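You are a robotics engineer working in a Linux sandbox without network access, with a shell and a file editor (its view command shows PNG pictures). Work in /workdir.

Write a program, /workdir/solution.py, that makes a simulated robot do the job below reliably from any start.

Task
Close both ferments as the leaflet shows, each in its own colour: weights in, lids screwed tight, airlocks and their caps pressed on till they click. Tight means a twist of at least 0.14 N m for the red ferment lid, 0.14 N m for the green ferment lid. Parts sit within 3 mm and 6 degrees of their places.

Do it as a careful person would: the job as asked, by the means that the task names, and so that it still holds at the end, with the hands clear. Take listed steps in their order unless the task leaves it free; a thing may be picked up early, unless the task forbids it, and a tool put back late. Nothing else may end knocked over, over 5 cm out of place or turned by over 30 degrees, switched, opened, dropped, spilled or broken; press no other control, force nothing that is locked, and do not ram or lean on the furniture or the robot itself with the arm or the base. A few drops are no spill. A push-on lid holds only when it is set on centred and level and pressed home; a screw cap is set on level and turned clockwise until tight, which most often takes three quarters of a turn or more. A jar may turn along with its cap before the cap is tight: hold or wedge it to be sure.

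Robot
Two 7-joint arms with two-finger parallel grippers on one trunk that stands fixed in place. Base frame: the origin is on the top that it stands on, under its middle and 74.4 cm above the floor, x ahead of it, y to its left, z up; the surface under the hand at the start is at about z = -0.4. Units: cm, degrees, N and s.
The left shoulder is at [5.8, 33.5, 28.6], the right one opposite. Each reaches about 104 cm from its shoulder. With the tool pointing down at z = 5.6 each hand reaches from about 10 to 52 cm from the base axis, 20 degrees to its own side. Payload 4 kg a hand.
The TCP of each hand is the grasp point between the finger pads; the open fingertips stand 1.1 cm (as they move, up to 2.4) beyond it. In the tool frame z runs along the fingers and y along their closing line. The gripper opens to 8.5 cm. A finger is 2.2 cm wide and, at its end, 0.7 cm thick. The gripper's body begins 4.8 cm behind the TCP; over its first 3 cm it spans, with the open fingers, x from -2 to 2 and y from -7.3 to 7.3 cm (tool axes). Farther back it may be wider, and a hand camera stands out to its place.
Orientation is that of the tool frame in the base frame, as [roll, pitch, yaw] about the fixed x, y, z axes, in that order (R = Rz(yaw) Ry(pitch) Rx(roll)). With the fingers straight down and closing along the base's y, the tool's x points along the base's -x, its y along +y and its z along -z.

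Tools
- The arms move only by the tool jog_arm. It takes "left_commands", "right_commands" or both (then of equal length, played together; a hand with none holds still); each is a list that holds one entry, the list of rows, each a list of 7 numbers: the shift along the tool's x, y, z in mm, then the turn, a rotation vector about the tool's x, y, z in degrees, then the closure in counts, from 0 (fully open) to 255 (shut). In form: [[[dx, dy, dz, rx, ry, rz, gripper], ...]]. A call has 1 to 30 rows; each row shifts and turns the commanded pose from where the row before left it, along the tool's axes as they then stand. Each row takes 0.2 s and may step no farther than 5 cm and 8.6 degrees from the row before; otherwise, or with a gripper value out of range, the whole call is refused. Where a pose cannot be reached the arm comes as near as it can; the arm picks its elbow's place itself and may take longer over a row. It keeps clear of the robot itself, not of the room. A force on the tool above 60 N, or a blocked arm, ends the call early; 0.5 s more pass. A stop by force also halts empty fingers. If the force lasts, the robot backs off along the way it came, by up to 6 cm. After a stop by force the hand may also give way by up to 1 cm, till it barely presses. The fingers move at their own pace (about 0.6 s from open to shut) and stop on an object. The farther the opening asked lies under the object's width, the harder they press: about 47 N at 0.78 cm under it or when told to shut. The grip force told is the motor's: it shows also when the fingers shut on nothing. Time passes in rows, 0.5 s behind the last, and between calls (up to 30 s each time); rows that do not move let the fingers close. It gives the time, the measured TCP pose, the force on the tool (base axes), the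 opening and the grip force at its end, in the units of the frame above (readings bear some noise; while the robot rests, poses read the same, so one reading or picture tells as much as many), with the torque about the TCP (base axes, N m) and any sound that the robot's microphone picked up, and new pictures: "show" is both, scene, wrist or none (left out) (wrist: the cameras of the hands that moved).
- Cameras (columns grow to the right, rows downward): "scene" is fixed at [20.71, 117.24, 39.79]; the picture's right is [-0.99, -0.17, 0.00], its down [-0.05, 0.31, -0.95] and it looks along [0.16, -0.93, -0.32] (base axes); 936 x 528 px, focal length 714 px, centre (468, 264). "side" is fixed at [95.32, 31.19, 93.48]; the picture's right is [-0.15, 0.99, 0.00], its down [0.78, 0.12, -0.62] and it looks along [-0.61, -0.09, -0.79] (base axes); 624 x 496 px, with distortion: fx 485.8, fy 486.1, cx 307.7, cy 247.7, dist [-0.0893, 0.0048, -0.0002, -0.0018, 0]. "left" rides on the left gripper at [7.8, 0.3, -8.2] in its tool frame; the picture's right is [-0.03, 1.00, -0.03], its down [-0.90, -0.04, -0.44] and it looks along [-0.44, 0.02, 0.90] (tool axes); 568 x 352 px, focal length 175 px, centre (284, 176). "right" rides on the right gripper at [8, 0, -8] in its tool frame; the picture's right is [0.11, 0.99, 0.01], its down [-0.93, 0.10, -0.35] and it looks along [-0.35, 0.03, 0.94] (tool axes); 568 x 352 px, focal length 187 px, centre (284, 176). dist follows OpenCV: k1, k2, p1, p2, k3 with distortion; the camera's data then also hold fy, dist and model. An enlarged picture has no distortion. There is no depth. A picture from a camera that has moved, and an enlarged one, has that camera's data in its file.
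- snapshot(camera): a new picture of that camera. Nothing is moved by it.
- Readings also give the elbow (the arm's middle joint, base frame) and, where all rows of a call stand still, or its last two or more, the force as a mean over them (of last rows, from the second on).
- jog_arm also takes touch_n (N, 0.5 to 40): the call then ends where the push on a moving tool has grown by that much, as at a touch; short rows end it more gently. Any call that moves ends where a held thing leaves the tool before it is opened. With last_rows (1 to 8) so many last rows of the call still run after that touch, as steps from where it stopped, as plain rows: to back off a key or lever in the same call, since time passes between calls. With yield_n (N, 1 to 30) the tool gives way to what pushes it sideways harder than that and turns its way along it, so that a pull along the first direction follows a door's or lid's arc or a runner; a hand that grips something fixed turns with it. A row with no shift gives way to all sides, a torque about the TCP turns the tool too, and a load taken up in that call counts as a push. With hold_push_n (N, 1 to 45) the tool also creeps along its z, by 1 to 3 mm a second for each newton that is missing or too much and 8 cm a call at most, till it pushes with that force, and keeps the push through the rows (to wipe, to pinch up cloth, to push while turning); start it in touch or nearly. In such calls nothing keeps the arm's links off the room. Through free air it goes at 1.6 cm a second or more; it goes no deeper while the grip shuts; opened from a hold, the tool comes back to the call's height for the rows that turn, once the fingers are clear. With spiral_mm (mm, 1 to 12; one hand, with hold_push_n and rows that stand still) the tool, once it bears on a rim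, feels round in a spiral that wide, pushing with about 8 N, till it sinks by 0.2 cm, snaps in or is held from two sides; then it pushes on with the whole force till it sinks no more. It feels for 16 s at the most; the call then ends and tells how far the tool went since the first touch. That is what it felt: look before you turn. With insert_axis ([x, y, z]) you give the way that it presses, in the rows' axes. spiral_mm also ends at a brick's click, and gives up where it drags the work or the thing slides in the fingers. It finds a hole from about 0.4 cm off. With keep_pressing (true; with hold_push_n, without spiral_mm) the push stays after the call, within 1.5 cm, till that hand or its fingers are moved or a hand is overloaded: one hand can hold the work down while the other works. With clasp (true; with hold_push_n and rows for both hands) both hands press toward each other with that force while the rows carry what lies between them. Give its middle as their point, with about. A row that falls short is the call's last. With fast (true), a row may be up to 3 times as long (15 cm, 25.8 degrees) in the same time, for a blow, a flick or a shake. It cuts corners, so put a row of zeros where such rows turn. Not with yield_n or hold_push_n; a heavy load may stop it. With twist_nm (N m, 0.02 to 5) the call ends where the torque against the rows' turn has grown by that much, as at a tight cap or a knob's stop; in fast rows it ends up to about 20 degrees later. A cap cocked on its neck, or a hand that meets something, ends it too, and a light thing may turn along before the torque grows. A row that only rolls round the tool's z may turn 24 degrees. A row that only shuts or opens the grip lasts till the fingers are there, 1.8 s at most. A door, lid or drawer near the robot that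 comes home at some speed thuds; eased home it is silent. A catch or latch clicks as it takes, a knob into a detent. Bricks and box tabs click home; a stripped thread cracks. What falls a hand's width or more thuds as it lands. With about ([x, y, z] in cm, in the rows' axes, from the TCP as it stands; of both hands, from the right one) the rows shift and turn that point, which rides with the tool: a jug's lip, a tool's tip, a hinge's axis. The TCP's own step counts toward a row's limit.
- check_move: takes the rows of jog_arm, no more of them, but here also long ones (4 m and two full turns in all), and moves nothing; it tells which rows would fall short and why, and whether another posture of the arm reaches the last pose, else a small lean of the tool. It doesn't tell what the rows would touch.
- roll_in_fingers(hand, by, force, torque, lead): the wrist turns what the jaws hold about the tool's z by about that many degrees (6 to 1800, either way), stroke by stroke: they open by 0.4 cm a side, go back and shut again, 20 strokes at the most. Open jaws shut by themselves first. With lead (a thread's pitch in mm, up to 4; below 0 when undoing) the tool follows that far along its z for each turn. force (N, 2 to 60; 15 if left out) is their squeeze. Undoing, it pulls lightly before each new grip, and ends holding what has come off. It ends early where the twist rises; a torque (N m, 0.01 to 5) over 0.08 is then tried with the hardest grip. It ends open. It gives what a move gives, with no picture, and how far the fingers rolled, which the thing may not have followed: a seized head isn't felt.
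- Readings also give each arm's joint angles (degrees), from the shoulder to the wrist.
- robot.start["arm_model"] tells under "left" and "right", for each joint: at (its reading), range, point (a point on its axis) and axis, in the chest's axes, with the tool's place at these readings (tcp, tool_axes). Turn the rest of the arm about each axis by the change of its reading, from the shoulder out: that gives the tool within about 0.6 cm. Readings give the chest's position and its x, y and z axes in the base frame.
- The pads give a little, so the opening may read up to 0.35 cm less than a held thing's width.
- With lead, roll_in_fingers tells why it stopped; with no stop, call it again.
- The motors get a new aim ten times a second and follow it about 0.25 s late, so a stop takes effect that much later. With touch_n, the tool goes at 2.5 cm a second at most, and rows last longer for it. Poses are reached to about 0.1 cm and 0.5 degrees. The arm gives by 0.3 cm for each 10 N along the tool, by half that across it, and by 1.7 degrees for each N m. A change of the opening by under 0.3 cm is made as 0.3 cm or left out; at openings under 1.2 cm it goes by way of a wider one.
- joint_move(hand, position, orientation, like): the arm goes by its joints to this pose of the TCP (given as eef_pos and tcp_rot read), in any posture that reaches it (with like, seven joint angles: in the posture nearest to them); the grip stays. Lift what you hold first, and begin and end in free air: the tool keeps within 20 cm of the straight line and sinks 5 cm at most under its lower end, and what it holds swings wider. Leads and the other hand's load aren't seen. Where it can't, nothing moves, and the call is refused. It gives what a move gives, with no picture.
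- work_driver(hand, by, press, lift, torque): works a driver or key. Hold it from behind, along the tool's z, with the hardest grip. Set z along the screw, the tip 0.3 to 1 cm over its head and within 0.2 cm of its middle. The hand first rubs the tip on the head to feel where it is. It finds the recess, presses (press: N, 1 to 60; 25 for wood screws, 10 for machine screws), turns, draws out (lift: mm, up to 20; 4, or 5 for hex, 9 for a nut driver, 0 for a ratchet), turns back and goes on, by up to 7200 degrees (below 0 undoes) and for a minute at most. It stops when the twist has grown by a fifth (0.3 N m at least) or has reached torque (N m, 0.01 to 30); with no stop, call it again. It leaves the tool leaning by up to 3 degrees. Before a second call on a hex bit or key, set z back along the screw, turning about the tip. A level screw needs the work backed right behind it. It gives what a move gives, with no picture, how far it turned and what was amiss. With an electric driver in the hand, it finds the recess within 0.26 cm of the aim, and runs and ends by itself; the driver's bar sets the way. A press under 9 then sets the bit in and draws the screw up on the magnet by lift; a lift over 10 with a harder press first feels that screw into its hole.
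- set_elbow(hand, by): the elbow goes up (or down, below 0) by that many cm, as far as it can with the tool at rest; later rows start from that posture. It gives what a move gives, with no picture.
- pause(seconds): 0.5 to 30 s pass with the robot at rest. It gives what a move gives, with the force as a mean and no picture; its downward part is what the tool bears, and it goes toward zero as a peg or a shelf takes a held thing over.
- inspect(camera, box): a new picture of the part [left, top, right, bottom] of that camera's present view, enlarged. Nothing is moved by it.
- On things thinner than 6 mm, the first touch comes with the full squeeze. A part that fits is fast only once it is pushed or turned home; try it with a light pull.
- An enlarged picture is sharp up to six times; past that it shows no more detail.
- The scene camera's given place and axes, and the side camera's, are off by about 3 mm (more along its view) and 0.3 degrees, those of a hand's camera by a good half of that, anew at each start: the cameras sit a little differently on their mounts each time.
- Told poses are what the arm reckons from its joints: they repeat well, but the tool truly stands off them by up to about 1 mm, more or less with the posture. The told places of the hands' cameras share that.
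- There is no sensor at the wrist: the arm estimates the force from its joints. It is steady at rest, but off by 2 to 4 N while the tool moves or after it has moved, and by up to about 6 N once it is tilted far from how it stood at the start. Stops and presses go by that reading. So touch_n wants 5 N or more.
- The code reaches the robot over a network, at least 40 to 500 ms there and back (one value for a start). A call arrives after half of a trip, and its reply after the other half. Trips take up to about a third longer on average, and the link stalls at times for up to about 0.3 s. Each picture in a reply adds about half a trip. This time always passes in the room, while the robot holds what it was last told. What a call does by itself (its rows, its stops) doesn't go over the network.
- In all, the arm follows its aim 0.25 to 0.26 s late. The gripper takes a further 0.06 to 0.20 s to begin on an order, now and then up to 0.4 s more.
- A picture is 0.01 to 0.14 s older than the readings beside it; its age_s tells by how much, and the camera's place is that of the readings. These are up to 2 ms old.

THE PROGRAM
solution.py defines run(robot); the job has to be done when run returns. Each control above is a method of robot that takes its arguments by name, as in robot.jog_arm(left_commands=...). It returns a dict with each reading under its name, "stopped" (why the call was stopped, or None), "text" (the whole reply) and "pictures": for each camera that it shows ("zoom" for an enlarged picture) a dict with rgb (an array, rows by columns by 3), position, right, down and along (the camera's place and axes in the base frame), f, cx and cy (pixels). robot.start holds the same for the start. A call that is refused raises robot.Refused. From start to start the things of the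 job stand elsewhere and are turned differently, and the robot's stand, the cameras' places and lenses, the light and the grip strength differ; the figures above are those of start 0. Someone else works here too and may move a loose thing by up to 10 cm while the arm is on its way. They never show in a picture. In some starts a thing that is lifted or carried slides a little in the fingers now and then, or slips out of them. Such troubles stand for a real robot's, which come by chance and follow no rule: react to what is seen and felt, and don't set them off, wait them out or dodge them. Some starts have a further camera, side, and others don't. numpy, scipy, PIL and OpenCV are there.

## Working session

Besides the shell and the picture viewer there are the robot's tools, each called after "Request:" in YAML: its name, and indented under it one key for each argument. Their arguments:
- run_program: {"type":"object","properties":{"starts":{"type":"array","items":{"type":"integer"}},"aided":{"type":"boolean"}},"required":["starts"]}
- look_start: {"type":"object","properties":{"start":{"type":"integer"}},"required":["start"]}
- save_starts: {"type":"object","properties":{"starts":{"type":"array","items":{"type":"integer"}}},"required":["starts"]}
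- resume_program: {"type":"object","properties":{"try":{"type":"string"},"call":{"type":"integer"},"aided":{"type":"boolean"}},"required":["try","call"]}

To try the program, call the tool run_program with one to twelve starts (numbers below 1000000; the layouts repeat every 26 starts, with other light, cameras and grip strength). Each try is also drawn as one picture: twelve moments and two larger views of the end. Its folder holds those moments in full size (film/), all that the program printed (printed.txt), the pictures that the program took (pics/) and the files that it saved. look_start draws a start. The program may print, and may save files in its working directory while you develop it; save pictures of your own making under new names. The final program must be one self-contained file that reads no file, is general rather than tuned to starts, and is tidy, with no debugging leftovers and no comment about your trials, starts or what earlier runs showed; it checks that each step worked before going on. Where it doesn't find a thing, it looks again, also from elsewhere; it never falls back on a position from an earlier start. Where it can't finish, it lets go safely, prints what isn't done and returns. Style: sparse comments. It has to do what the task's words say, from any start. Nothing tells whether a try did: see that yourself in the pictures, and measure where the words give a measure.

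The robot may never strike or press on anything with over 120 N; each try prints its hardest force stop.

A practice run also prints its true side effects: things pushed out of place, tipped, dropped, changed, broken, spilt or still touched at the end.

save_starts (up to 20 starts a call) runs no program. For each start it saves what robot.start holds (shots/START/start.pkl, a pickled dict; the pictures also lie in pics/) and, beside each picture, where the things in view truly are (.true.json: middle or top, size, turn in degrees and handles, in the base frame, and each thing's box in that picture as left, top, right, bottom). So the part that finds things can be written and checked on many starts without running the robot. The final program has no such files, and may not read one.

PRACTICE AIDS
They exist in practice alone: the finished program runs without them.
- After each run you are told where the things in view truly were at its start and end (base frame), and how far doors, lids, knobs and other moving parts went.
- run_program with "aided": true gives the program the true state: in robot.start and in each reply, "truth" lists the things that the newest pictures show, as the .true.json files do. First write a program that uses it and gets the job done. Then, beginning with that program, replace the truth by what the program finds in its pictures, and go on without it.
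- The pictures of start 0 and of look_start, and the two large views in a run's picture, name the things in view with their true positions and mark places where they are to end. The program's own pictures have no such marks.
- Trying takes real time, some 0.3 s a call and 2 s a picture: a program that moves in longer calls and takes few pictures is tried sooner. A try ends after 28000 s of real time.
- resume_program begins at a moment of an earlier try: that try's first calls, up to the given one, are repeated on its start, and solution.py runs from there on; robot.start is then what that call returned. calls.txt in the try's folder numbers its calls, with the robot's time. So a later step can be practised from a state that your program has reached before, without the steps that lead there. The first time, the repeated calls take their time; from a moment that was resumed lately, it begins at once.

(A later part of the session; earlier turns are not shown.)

View /workdir/tmp/a.png

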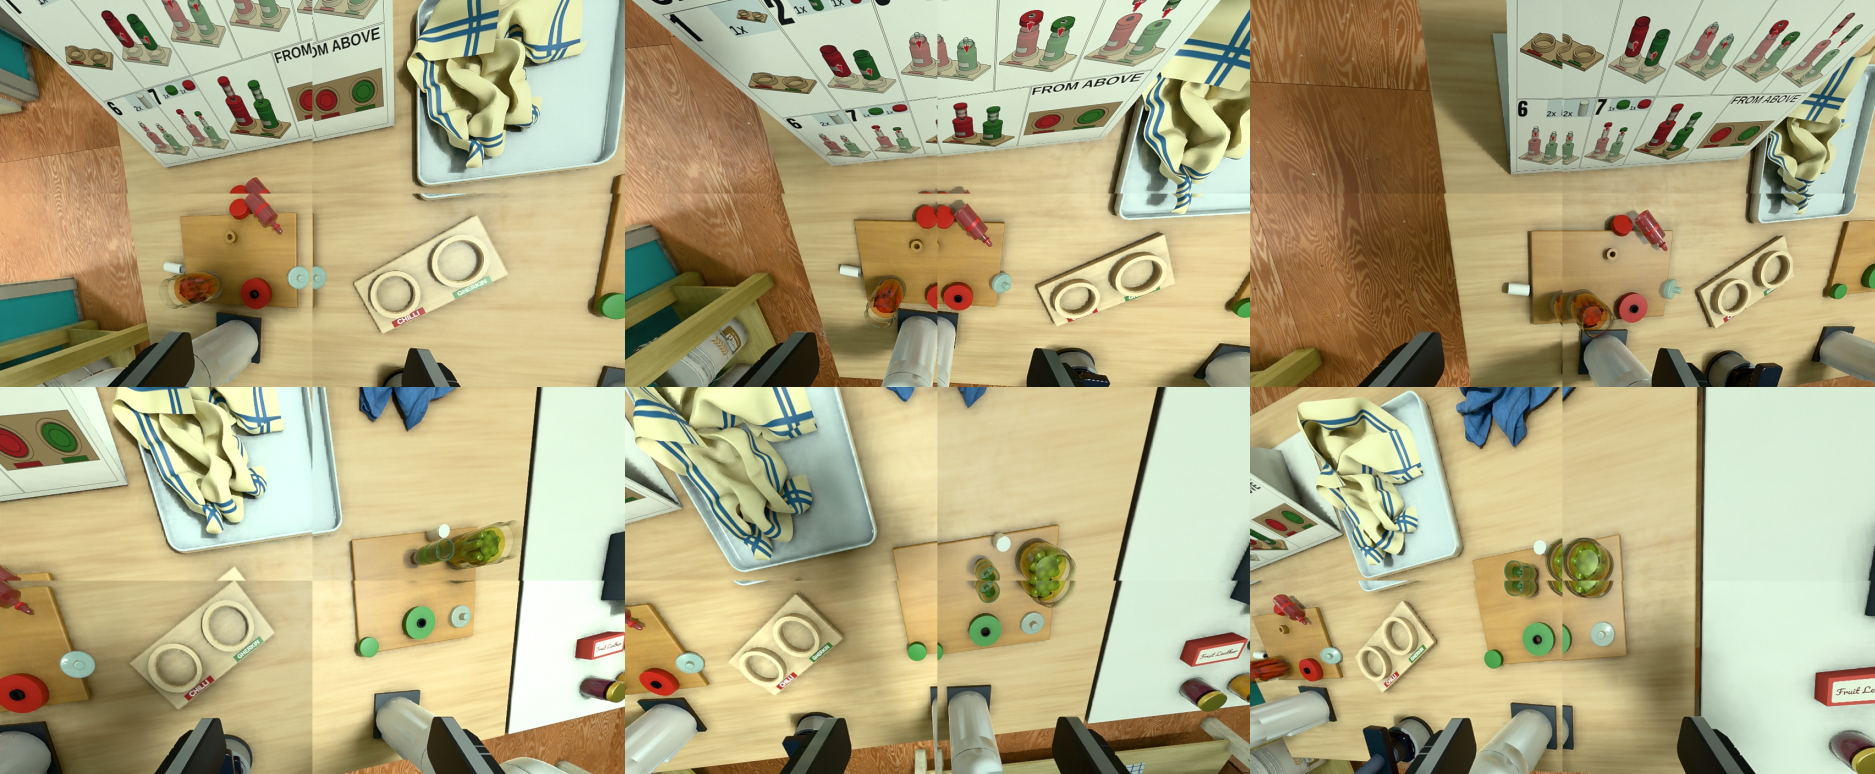

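```bash
cd /workdir && ls -la . src dev runs && cat build.py
```

```text
.:
total 80
drwxr-xr-x  9 agent agent  4096 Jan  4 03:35 .
drwxr-xr-x 22 root  root   4096 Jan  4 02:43 ..
-rw-r--r--  1 agent agent   250 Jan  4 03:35 build.py
drwxr-xr-x  2 agent agent  4096 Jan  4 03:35 dev
-rw-r--r--  1 agent agent   166 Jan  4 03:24 lg.sh
-rw-r--r--  1 agent agent  7674 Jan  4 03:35 lib.py
-rw-r--r--  1 agent agent   505 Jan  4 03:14 mont.py
drwxr-xr-x  2 agent agent  4096 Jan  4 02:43 pics
drwxr-xr-x 13 agent agent  4096 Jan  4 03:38 runs
drwxr-xr-x 42 agent agent  4096 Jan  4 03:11 shots
-rw-r--r--  1 agent agent 14102 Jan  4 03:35 solution.py
drwxr-xr-x  2 agent agent  4096 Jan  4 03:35 src
drwxr-xr-x  3 agent agent  4096 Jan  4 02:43 start0
-rw-r--r--  1 agent agent   939 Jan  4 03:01 tl.py
drwxr-xr-x  2 agent agent  4096 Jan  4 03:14 tmp

dev:
total 60
drwxr-xr-x 2 agent agent 4096 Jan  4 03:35 .
drwxr-xr-x 9 agent agent 4096 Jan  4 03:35 ..
-rw-r--r-- 1 agent agent 3805 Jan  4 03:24 base0.py
-rw-r--r-- 1 agent agent 3693 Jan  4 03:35 base1.py
-rw-r--r-- 1 agent agent 1391 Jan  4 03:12 e1.py
-rw-r--r-- 1 agent agent  886 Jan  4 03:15 e2.py
-rw-r--r-- 1 agent agent 1945 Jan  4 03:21 e3.py
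-rw-r--r-- 1 agent agent 2661 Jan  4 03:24 e4.py
-rw-r--r-- 1 agent agent  248 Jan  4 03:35 logx.py
-rw-r--r-- 1 agent agent 5010 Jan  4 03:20 meas.py
-rw-r--r-- 1 agent agent  749 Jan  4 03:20 rect.py
-rw-r--r-- 1 agent agent 1245 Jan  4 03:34 rect2.py
-rw-r--r-- 1 agent agent 2481 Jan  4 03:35 survey0.py
-rw-r--r-- 1 agent agent 2232 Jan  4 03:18 vis0.py

runs:
total 52
drwxr-xr-x 13 agent agent 4096 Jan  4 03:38 .
drwxr-xr-x  9 agent agent 4096 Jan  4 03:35 ..
drwxr-xr-x  4 agent agent 4096 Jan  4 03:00 002_start0
drwxr-xr-x  4 agent agent 4096 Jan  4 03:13 004_start7
drwxr-xr-x  4 agent agent 4096 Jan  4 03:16 005_start16
drwxr-xr-x  4 agent agent 4096 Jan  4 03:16 005_start17
drwxr-xr-x  4 agent agent 4096 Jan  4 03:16 005_start6
drwxr-xr-x  4 agent agent 4096 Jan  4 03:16 005_start9
drwxr-xr-x  4 agent agent 4096 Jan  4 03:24 006_start16
drwxr-xr-x  4 agent agent 4096 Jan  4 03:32 007_start16
drwxr-xr-x  4 agent agent 4096 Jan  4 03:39 008_start1
drwxr-xr-x  4 agent agent 4096 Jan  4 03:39 008_start3
drwxr-xr-x  4 agent agent 4096 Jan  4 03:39 008_start8

src:
total 20
drwxr-xr-x 2 agent agent 4096 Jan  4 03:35 .
drwxr-xr-x 9 agent agent 4096 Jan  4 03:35 ..
-rw-r--r-- 1 agent agent 2221 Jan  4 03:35 00_head.py
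-rw-r--r-- 1 agent agent 5451 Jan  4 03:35 10_chain.py
import glob,sys
parts=[open(f).read().strip('\n') for f in sorted(glob.glob('src/*.py'))]
open('lib.py','w').write('\n\n\n'.join(parts)+'\n')
open('solution.py','w').write('\n\n\n'.join(parts+[open(f).read().strip('\n') for f in sys.argv[1:]])+'\n')
```

```bash
cd /workdir && cat src/00_head.py src/10_chain.py dev/base1.py dev/logx.py dev/survey0.py
```

```text
"""Close two small ferments: jars into the stand, then weights, lids, airlocks, bells and caps.

Every part is a body of revolution, found by fitting its outline in the hand cameras.
Lengths are in cm and angles in degrees. A part's pose is its foot (the middle of its
underside) and its axis (which points up once it is fitted).
"""
import itertools
from dataclasses import dataclass, field

import cv2
import numpy as np
from scipy import ndimage
from scipy.spatial.transform import Rotation

X, Y, UP = np.eye(3)


class Setback(Exception):
    """A step did not work; it may be tried again after a new look."""


class Dropped(Setback):
    """The held part has left the fingers."""


def norm(v):
    return np.linalg.norm(v, axis=-1)


def unit(v):
    v = np.asarray(v, float)
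    return v / np.maximum(norm(v), 1e-9)[..., None]


def dot(a, b):
    return np.einsum('...i,...i->...', a, b)


def angle(a, b):
    return np.degrees(np.arccos(np.clip(dot(unit(a), unit(b)), -1, 1)))


def turn(axis, degrees):
    return Rotation.from_rotvec(unit(axis) * np.radians(degrees)[..., None]).as_matrix()


def direction(tilt, azimuth):
    """Unit vectors that lean by tilt from the vertical toward azimuth."""
    t, a = np.broadcast_arrays(np.radians(tilt), np.radians(azimuth))
    return np.stack([np.sin(t) * np.cos(a), np.sin(t) * np.sin(a), np.cos(t)], -1)


def bearing(v):
    return np.degrees(np.arctan2(v[..., 1], v[..., 0]))


def wrap(degrees):
    return (degrees + 180) % 360 - 180


def frame(z, x):
    """Axes (as columns) with this z, and with x as near to the given one as can be."""
    z = unit(z)
    y = unit(np.cross(z, x))
    return np.stack(np.broadcast_arrays(np.cross(y, z), y, z), -1)


def any_frame(z):
    return frame(z, X if abs(z[2]) > 0.7 else UP)


def swing(a, b):
    """The least rotation that takes direction a to b."""
    return turn(np.cross(a, b), angle(a, b))


def at_height(point, z):
    return np.array([point[0], point[1], z])


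def grid(*axes):
    return np.stack(np.meshgrid(*axes, indexing='ij'), -1).reshape(-1, len(axes)).astype(float)


def circle(radius, height=0.0, count=16):
    return radius * direction(90, np.arange(count) * 360 / count) + height * UP
# ---------------------------------------------------------------- arm and gripper geometry

class Chain:
    """Kinematics of one arm. Postures are planned with the elbow straight up."""

    def __init__(self, model, chest, chest_axes):
        axes = np.array(chest_axes)
        self.limits = np.array(model['range'])
        self.points = np.array(model['point']) @ axes + chest
        self.axes = unit(np.array(model['axis']) @ axes)
        self.tcp = np.array(model['tcp']) @ axes + chest
        self.rot = (np.array(model['tool_axes']) @ axes).T
        upright = self._forward(-np.array([model['at']]))
        self.points, self.axes, self.tcp, self.rot = (item[0] for item in upright)
        self.signs = np.sign(self.axes.sum(1))
        self.shoulder = at_height(self.points[0], self.points[1, 2])
        self.upper, self.fore = np.diff(self.points[[1, 3, 5], 2])
        self.offset = self.points[5, 1] - self.points[0, 1]
        self.wrist = self.rot.T @ (self.points[5] - self.tcp)

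    def _forward(self, q):
        rot, shift = np.tile(np.eye(3), (len(q), 1, 1)), np.zeros((len(q), 3))
        points, axes = [], []
        for point, axis, degrees in zip(self.points, self.axes, q.T):
            points.append(rot @ point + shift)
            axes.append(rot @ axis)
            rot = rot @ turn(axis, degrees)
            shift = points[-1] - rot @ point
        return np.stack(points, 1), np.stack(axes, 1), rot @ self.tcp + shift, rot @ self.rot

    def forward(self, q):
        return self._forward(q)[2:]

    def spine(self, q):
        """Points along the middle of the arm, from the shoulder to the TCP."""
        points, _, tcp, _ = self._forward(q)
        knots = [points[:, 1], points[:, 3], points[:, 5], tcp]
        return np.concatenate([np.linspace(a, b, 8, axis=1) for a, b in itertools.pairwise(knots)], 1)

    def solve(self, p, rot):
        """Both wrist solutions for each pose, shaped (n, 2, 7)."""
        wrist = p + rot @ self.wrist - self.shoulder
        out = np.sqrt(np.maximum(norm(wrist[:, :2]) ** 2 - self.offset ** 2, 1))
        azimuth = bearing(wrist) - np.degrees(np.arctan2(self.offset, out))
        span = out ** 2 + wrist[:, 2] ** 2 - self.upper ** 2 - self.fore ** 2
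        elbow = np.arccos(np.clip(span / (2 * self.upper * self.fore), -1, 1))
        inner = np.arctan2(self.fore * np.sin(elbow), self.upper + self.fore * np.cos(elbow))
        lean, elbow = np.degrees(np.arctan2(out, wrist[:, 2]) - inner), np.degrees(elbow)
        rest = (turn(UP, azimuth) @ turn(Y, lean + elbow)).swapaxes(1, 2) @ rot @ self.rot.T
        roll, bend = bearing(rest[:, :, 2]), angle(rest[:, :, 2], UP)
        spin = bearing(rest[:, 2] * [-1, 1, 1])
        q = np.stack([azimuth, lean, 0 * lean, elbow, roll, bend, spin], -1)
        flipped = q * [1, 1, 1, 1, 1, -1, 1] + [0, 0, 0, 0, 180, 0, 180]
        return wrap(np.stack([q, flipped], 1) * self.signs)

    def nearest(self, p, rot, like):
        """The postures that continue from `like`; they may lie beyond the joints' ends."""
        like = np.atleast_2d(like)[:, None]
        change = wrap(self.solve(np.atleast_2d(p), rot.reshape(-1, 3, 3)) - like)
        best = np.abs(change).sum(-1).argmin(1)
        return (like + change)[np.arange(len(best)), best]

    def slack(self, q):
        """Degrees left to the nearest end of a joint; a stretched elbow counts as an end."""
        low = self.limits[:, 0] + [0, 0, 0, 18, 0, 0, 0]
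        return np.minimum(q - low, self.limits[:, 1] - q).min(-1)

    def strain(self, q):
        """How awkward the postures are; infinite where they can't be taken."""
        slack = self.slack(q)
        cost = (q[..., 6] / 170) ** 4 + (q[..., 4] / 110) ** 2 + np.maximum(0, 1 - slack / 12) ** 2
        cost = cost + 0.6 * np.maximum(0, 1 - np.abs(q[..., 5]) / 20) + 0.3 * (q[..., 5] < 0)
        return np.where(slack > 2, cost, np.inf)


OPEN = 8.5


def reach(width):
    """How far the fingertips stand beyond the TCP at this opening."""
    return np.sqrt(5.715 ** 2 - (width / 2 - 0.6) ** 2) - 3.315


def tool_blocks(width):
    """The gripper and wrist as convex clouds of points in the tool frame, the two pads first."""
    inner, tip = width / 2, reach(width)
    pad = np.vstack([grid([-1.1, 0, 1.1], [inner, inner + 0.72], tip - np.array([0.35, 1.2, 2.4, 3.7])),
                     grid([-0.8, 0, 0.8], [inner, inner + 0.72], [tip])])
    back = grid([-0.75, 0.75], [inner + 0.7, inner + 1.35], tip - np.array([0.7, 2.0, 3.7]))
    knuckle = np.vstack([grid([-1.9, 0, 1.9], [inner + 0.1, inner + 1.4], [tip - 3.9, tip - 5.2]),
                         grid([-1.4, 1.4], [inner + 3.2], [tip - 4.6, tip - 5.8])])
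    link = np.vstack([knuckle[-4:], grid([-1.4, 1.4], [6.3 + 0.15 * inner], [-6.2 - 0.6 * inner, -9]),
                      grid([-1.9, 1.9], [inner + 0.1], [tip - 4.6]), grid([-1.9, 1.9], [1.0], [-8])])
    blocks = [block * [1, side, 1] for block in (pad, back, knuckle, link) for side in (1, -1)]
    blocks.append(np.vstack([grid([-1.7, 0, 1.7], [-2, 0, 2], [-4.8]), grid([-1.7, 1.7], [-4.2, 4.2], [-8])]))
    blocks.append(np.vstack([circle(4.0, z, 10) for z in (-10, -13, -19, -23)]))
    blocks.append(np.vstack([circle(5.0, z, 10) for z in (-27, -31, -35)]))
    blocks.append(grid([6.4, 9.9], [-1.9, 1.9], [-8.0, -11.5]))
    blocks.append(grid([-5.8], [-1.9, 1.9], [-8.1, -11.9]))
    blocks.append(circle(8.2, -14.5, 14))
    return blocks
import numpy as np, pickle, time, os, sys
import cv2
from scipy.spatial.transform import Rotation as Rot
DOWN=np.diag([-1.,1,-1])
def rot(axis,deg): return Rot.from_rotvec(unit(axis)*np.radians(deg)).as_matrix()
class H:
    def __init__(s,robot,side):
        s.r=robot; s.side=side; s.last=robot.start; s.grip=0
    def pose(s):
        return np.array(s.last[s.side+'_eef_pos']),Rot.from_euler('xyz',s.last[s.side+'_tcp_rot'],degrees=True).as_matrix()
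    def g(s,k): return s.last[s.side+'_'+k]
    def rep(s,tag=''):
        l=s.last
        ex=[x for x in l['text'].split('\n') if not x.startswith(('left_','right_','chest','clock'))]
        print(tag,'t',l['clock'],s.g('eef_pos'),s.g('tcp_rot'),'F',s.g('contact_force'),'M',s.g('moment'),'w',s.g('gripper_width'),s.g('gripper_force'),ex,flush=True)
    def jog(s,rows,**kw):
        s.last=s.r.jog_arm(**{s.side+'_commands':[[[float(v) for v in r] for r in rows]]},**kw); return s.last
    def go(s,p,R=None,step=3,ang=7,**kw):
        p=np.asarray(p,float)
        p0,R0=s.pose()
        if R is None: R=R0
        w=Rot.from_matrix(R0.T@R).as_rotvec()
        n=int(max(1,np.ceil(np.linalg.norm(p-p0)/step),np.ceil(np.degrees(np.linalg.norm(w))/ang)))
        rows=[]
        for i in range(n):
            Ri=R0@Rot.from_rotvec(w*i/n).as_matrix()
            rows.append([*(Ri.T@(p-p0)*10/n),*np.degrees(w/n),s.grip])
        for i in range(0,n,30):
            s.jog(rows[i:i+30],**kw)
            if s.last['stopped']: break
        return s.last
    def setgrip(s,c,n=1):
        s.grip=c; s.jog([[0]*6+[c]]*n)
    def width(s,w): s.setgrip(int(np.clip(255*(1-w/8.5),0,255)))
    def mount(s):
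        st=s.r.start
        if not hasattr(s,'m'):
            c=s.r.snapshot(camera=s.side)['pictures'][s.side]
            p,R=s.pose()
            s.m=(R.T@(c['position']-p),R.T@np.array([c['right'],c['down'],c['along']]).T,c['f'],c['cx'],c['cy'])
        return s.m
    def zoom(s,P,z):
        t,M,f,cx,cy=s.mount(); p,R=s.pose()
        v=(R@M).T@(np.asarray(P)-p-R@t); u=cx+f*v[0]/v[2]; w=cy+f*v[1]/v[2]
        hw,hh=cx/z,cy/z
        u=np.clip(u,hw,2*cx-hw); w=np.clip(w,hh,2*cy-hh)
        r=s.r.inspect(camera=s.side,box=[int(u-hw),int(w-hh),int(u+hw),int(w+hh)])
        return r
def fixzoom(robot,c,name,P,z):
    v=np.array([c['right'],c['down'],c['along']])@(np.asarray(P)-c['position']); u=c['cx']+c['f']*v[0]/v[2]; w=c['cy']+c['f']*v[1]/v[2]
    Hh,W=c['rgb'].shape[:2]; hw,hh=W/2/z,Hh/2/z
    u=np.clip(u,hw,W-hw); w=np.clip(w,hh,Hh-hh)
    return robot.inspect(camera=name,box=[int(u-hw),int(w-hh),int(u+hw),int(w+hh)])
def tr(rep,name,near=None):
    c=[t for t in rep['truth'] if t['name']==name]
    if not c: return None
    if near is not None: c.sort(key=lambda t:np.linalg.norm(np.array(t['centre'][:2])-near[:2]))
    return c[0]
def tip(w): return 2.4-5.715+np.sqrt(5.715**2-(w/2-.6)**2)
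def show(h,n,near=None):
    t=tr(h.last,n,h.pose()[0] if near is None else near)
    print('   ',n,None if t is None else {k:v for k,v in t.items() if k not in('name','size')})
    return t
def _rep(s,tag=''):
    l=s.last
    ex=[x for x in l['text'].split('\n') if not x.startswith(('left_','right_','chest','clock')) and 'joints allow' not in x]
    print(tag,'t',l['clock'],s.g('eef_pos'),s.g('tcp_rot'),'F',s.g('contact_force'),'M',s.g('moment'),'w',s.g('gripper_width'),s.g('gripper_force'),ex or '',flush=True)
H.rep=_rep
_lf=open('log.txt','a')
def print(*a,**k): _lf.write(' '.join(map(str,a))+'\n'); _lf.flush()
def show(h,n,near=None):
    t=tr(h.last,n,h.pose()[0] if near is None else near)
    print('   ',n,*([None] if t is None else [v for k,v in t.items() if k not in('name','size')]))
    return t
import pickle, time, sys
_lf = open('log.txt', 'a')
def print(*a, **k):
    with np.printoptions(precision=2, suppress=True, linewidth=200):
        _lf.write(' '.join(f'{x:.2f}' if isinstance(x, float) else str(x) for x in a) + '\n'); _lf.flush()
def run(robot):
    st=robot.start; T0=time.time()
    data={'start':{k:v for k,v in st.items() if k!='pictures'},'views':[],'pads':[],'truth':{}}
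    hs={s:H(robot,s) for s in('left','right')}; ch={s:Chain(st['arm_model'][s],st['chest position'],st['chest axes']) for s in hs}
    for s,h in hs.items():
        c=st['pictures'][s]; p,R=h.pose(); h.m=(R.T@(c['position']-p),R.T@np.array([c['right'],c['down'],c['along']]).T,c['f'],c['cx'],c['cy'])
    def keep(r):
        for t in r.get('truth',[]): data['truth'][t['name'],round(t['centre'][1]/8) if t['name'] in('pickle weight','airlock bell') else 0]=t
        c=dict(next(iter(r['pictures'].values()))); c['rgb']=cv2.imencode('.png',c['rgb'])[1]; return c
    def travel(s,p,R):
        h=hs[s]; c=ch[s]; p0,R0=h.pose(); q0=c.nearest(p0,R0,h.g('joint angles'))[0]
        q=c.solve(p[None],R[None])[0]; q=q[c.strain(q).argmin()]
        for n in range(2,90):
            P,Rs=c.forward(np.linspace(q0,q,n+1)); w=Rot.from_matrix(Rs[:-1].swapaxes(1,2)@Rs[1:]).as_rotvec(degrees=True)
            if norm(w).max()<8 and norm(np.diff(P,axis=0)).max()<4.5: break
        rows=np.c_[np.einsum('nji,nj->ni',Rs[:-1],np.diff(P,axis=0))*10,w,np.zeros(n)]
        for i in range(0,n,30): h.jog(rows[i:i+30])
        h.rep(f'{s} n={n}'); print('   want',p,q,'got',h.g('joint angles'))
    for s,h in hs.items(): h.go(at_height(h.pose()[0],37))
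    def park(s):
        sg=1 if s=='left' else -1
        travel(s,np.array([16,sg*62,40.]),frame(-UP,-direction(90,-30 if sg>0 else -150)) if 0 else ch[s].forward(np.array([[-72,0,0,100,0,80,0.]]))[1][0])
    park('right')
    for s,sg in(('left',1),('right',-1)):
        h=hs[s]
        for cam,tg in[((28,7,49),(32,19)),((46,28,49),(33,31)),((32,53,49),(34,41))]:
            cam=np.array(cam)*[1,sg,1.]; tg=np.array([tg[0],tg[1]*sg,0.])
            R=frame(tg-cam,X)@turn(Y,8); p=cam-R@h.m[0]
            travel(s,p,R)
            v={'side':s,'pose':h.pose(),'tiles':[],'whole':keep(robot.snapshot(camera=s))}
            for x in(100,279):
                for y in(0,109): v['tiles'].append(keep(robot.inspect(camera=s,box=[x,y,x+189,y+117])))
            data['views'].append(v)
            if len(data['views'])%3==1:
                p,R=h.pose()
                data['pads'].append({'side':s,'pose':(p,R),'w':h.g('gripper_width'),'tiles':[keep(h.zoom(p+R@[0.3,y,0],5)) for y in(-4.5,4.5)]})
        park(s)
    pickle.dump(data,open('survey.pkl','wb')); print('real',time.time()-T0)
```

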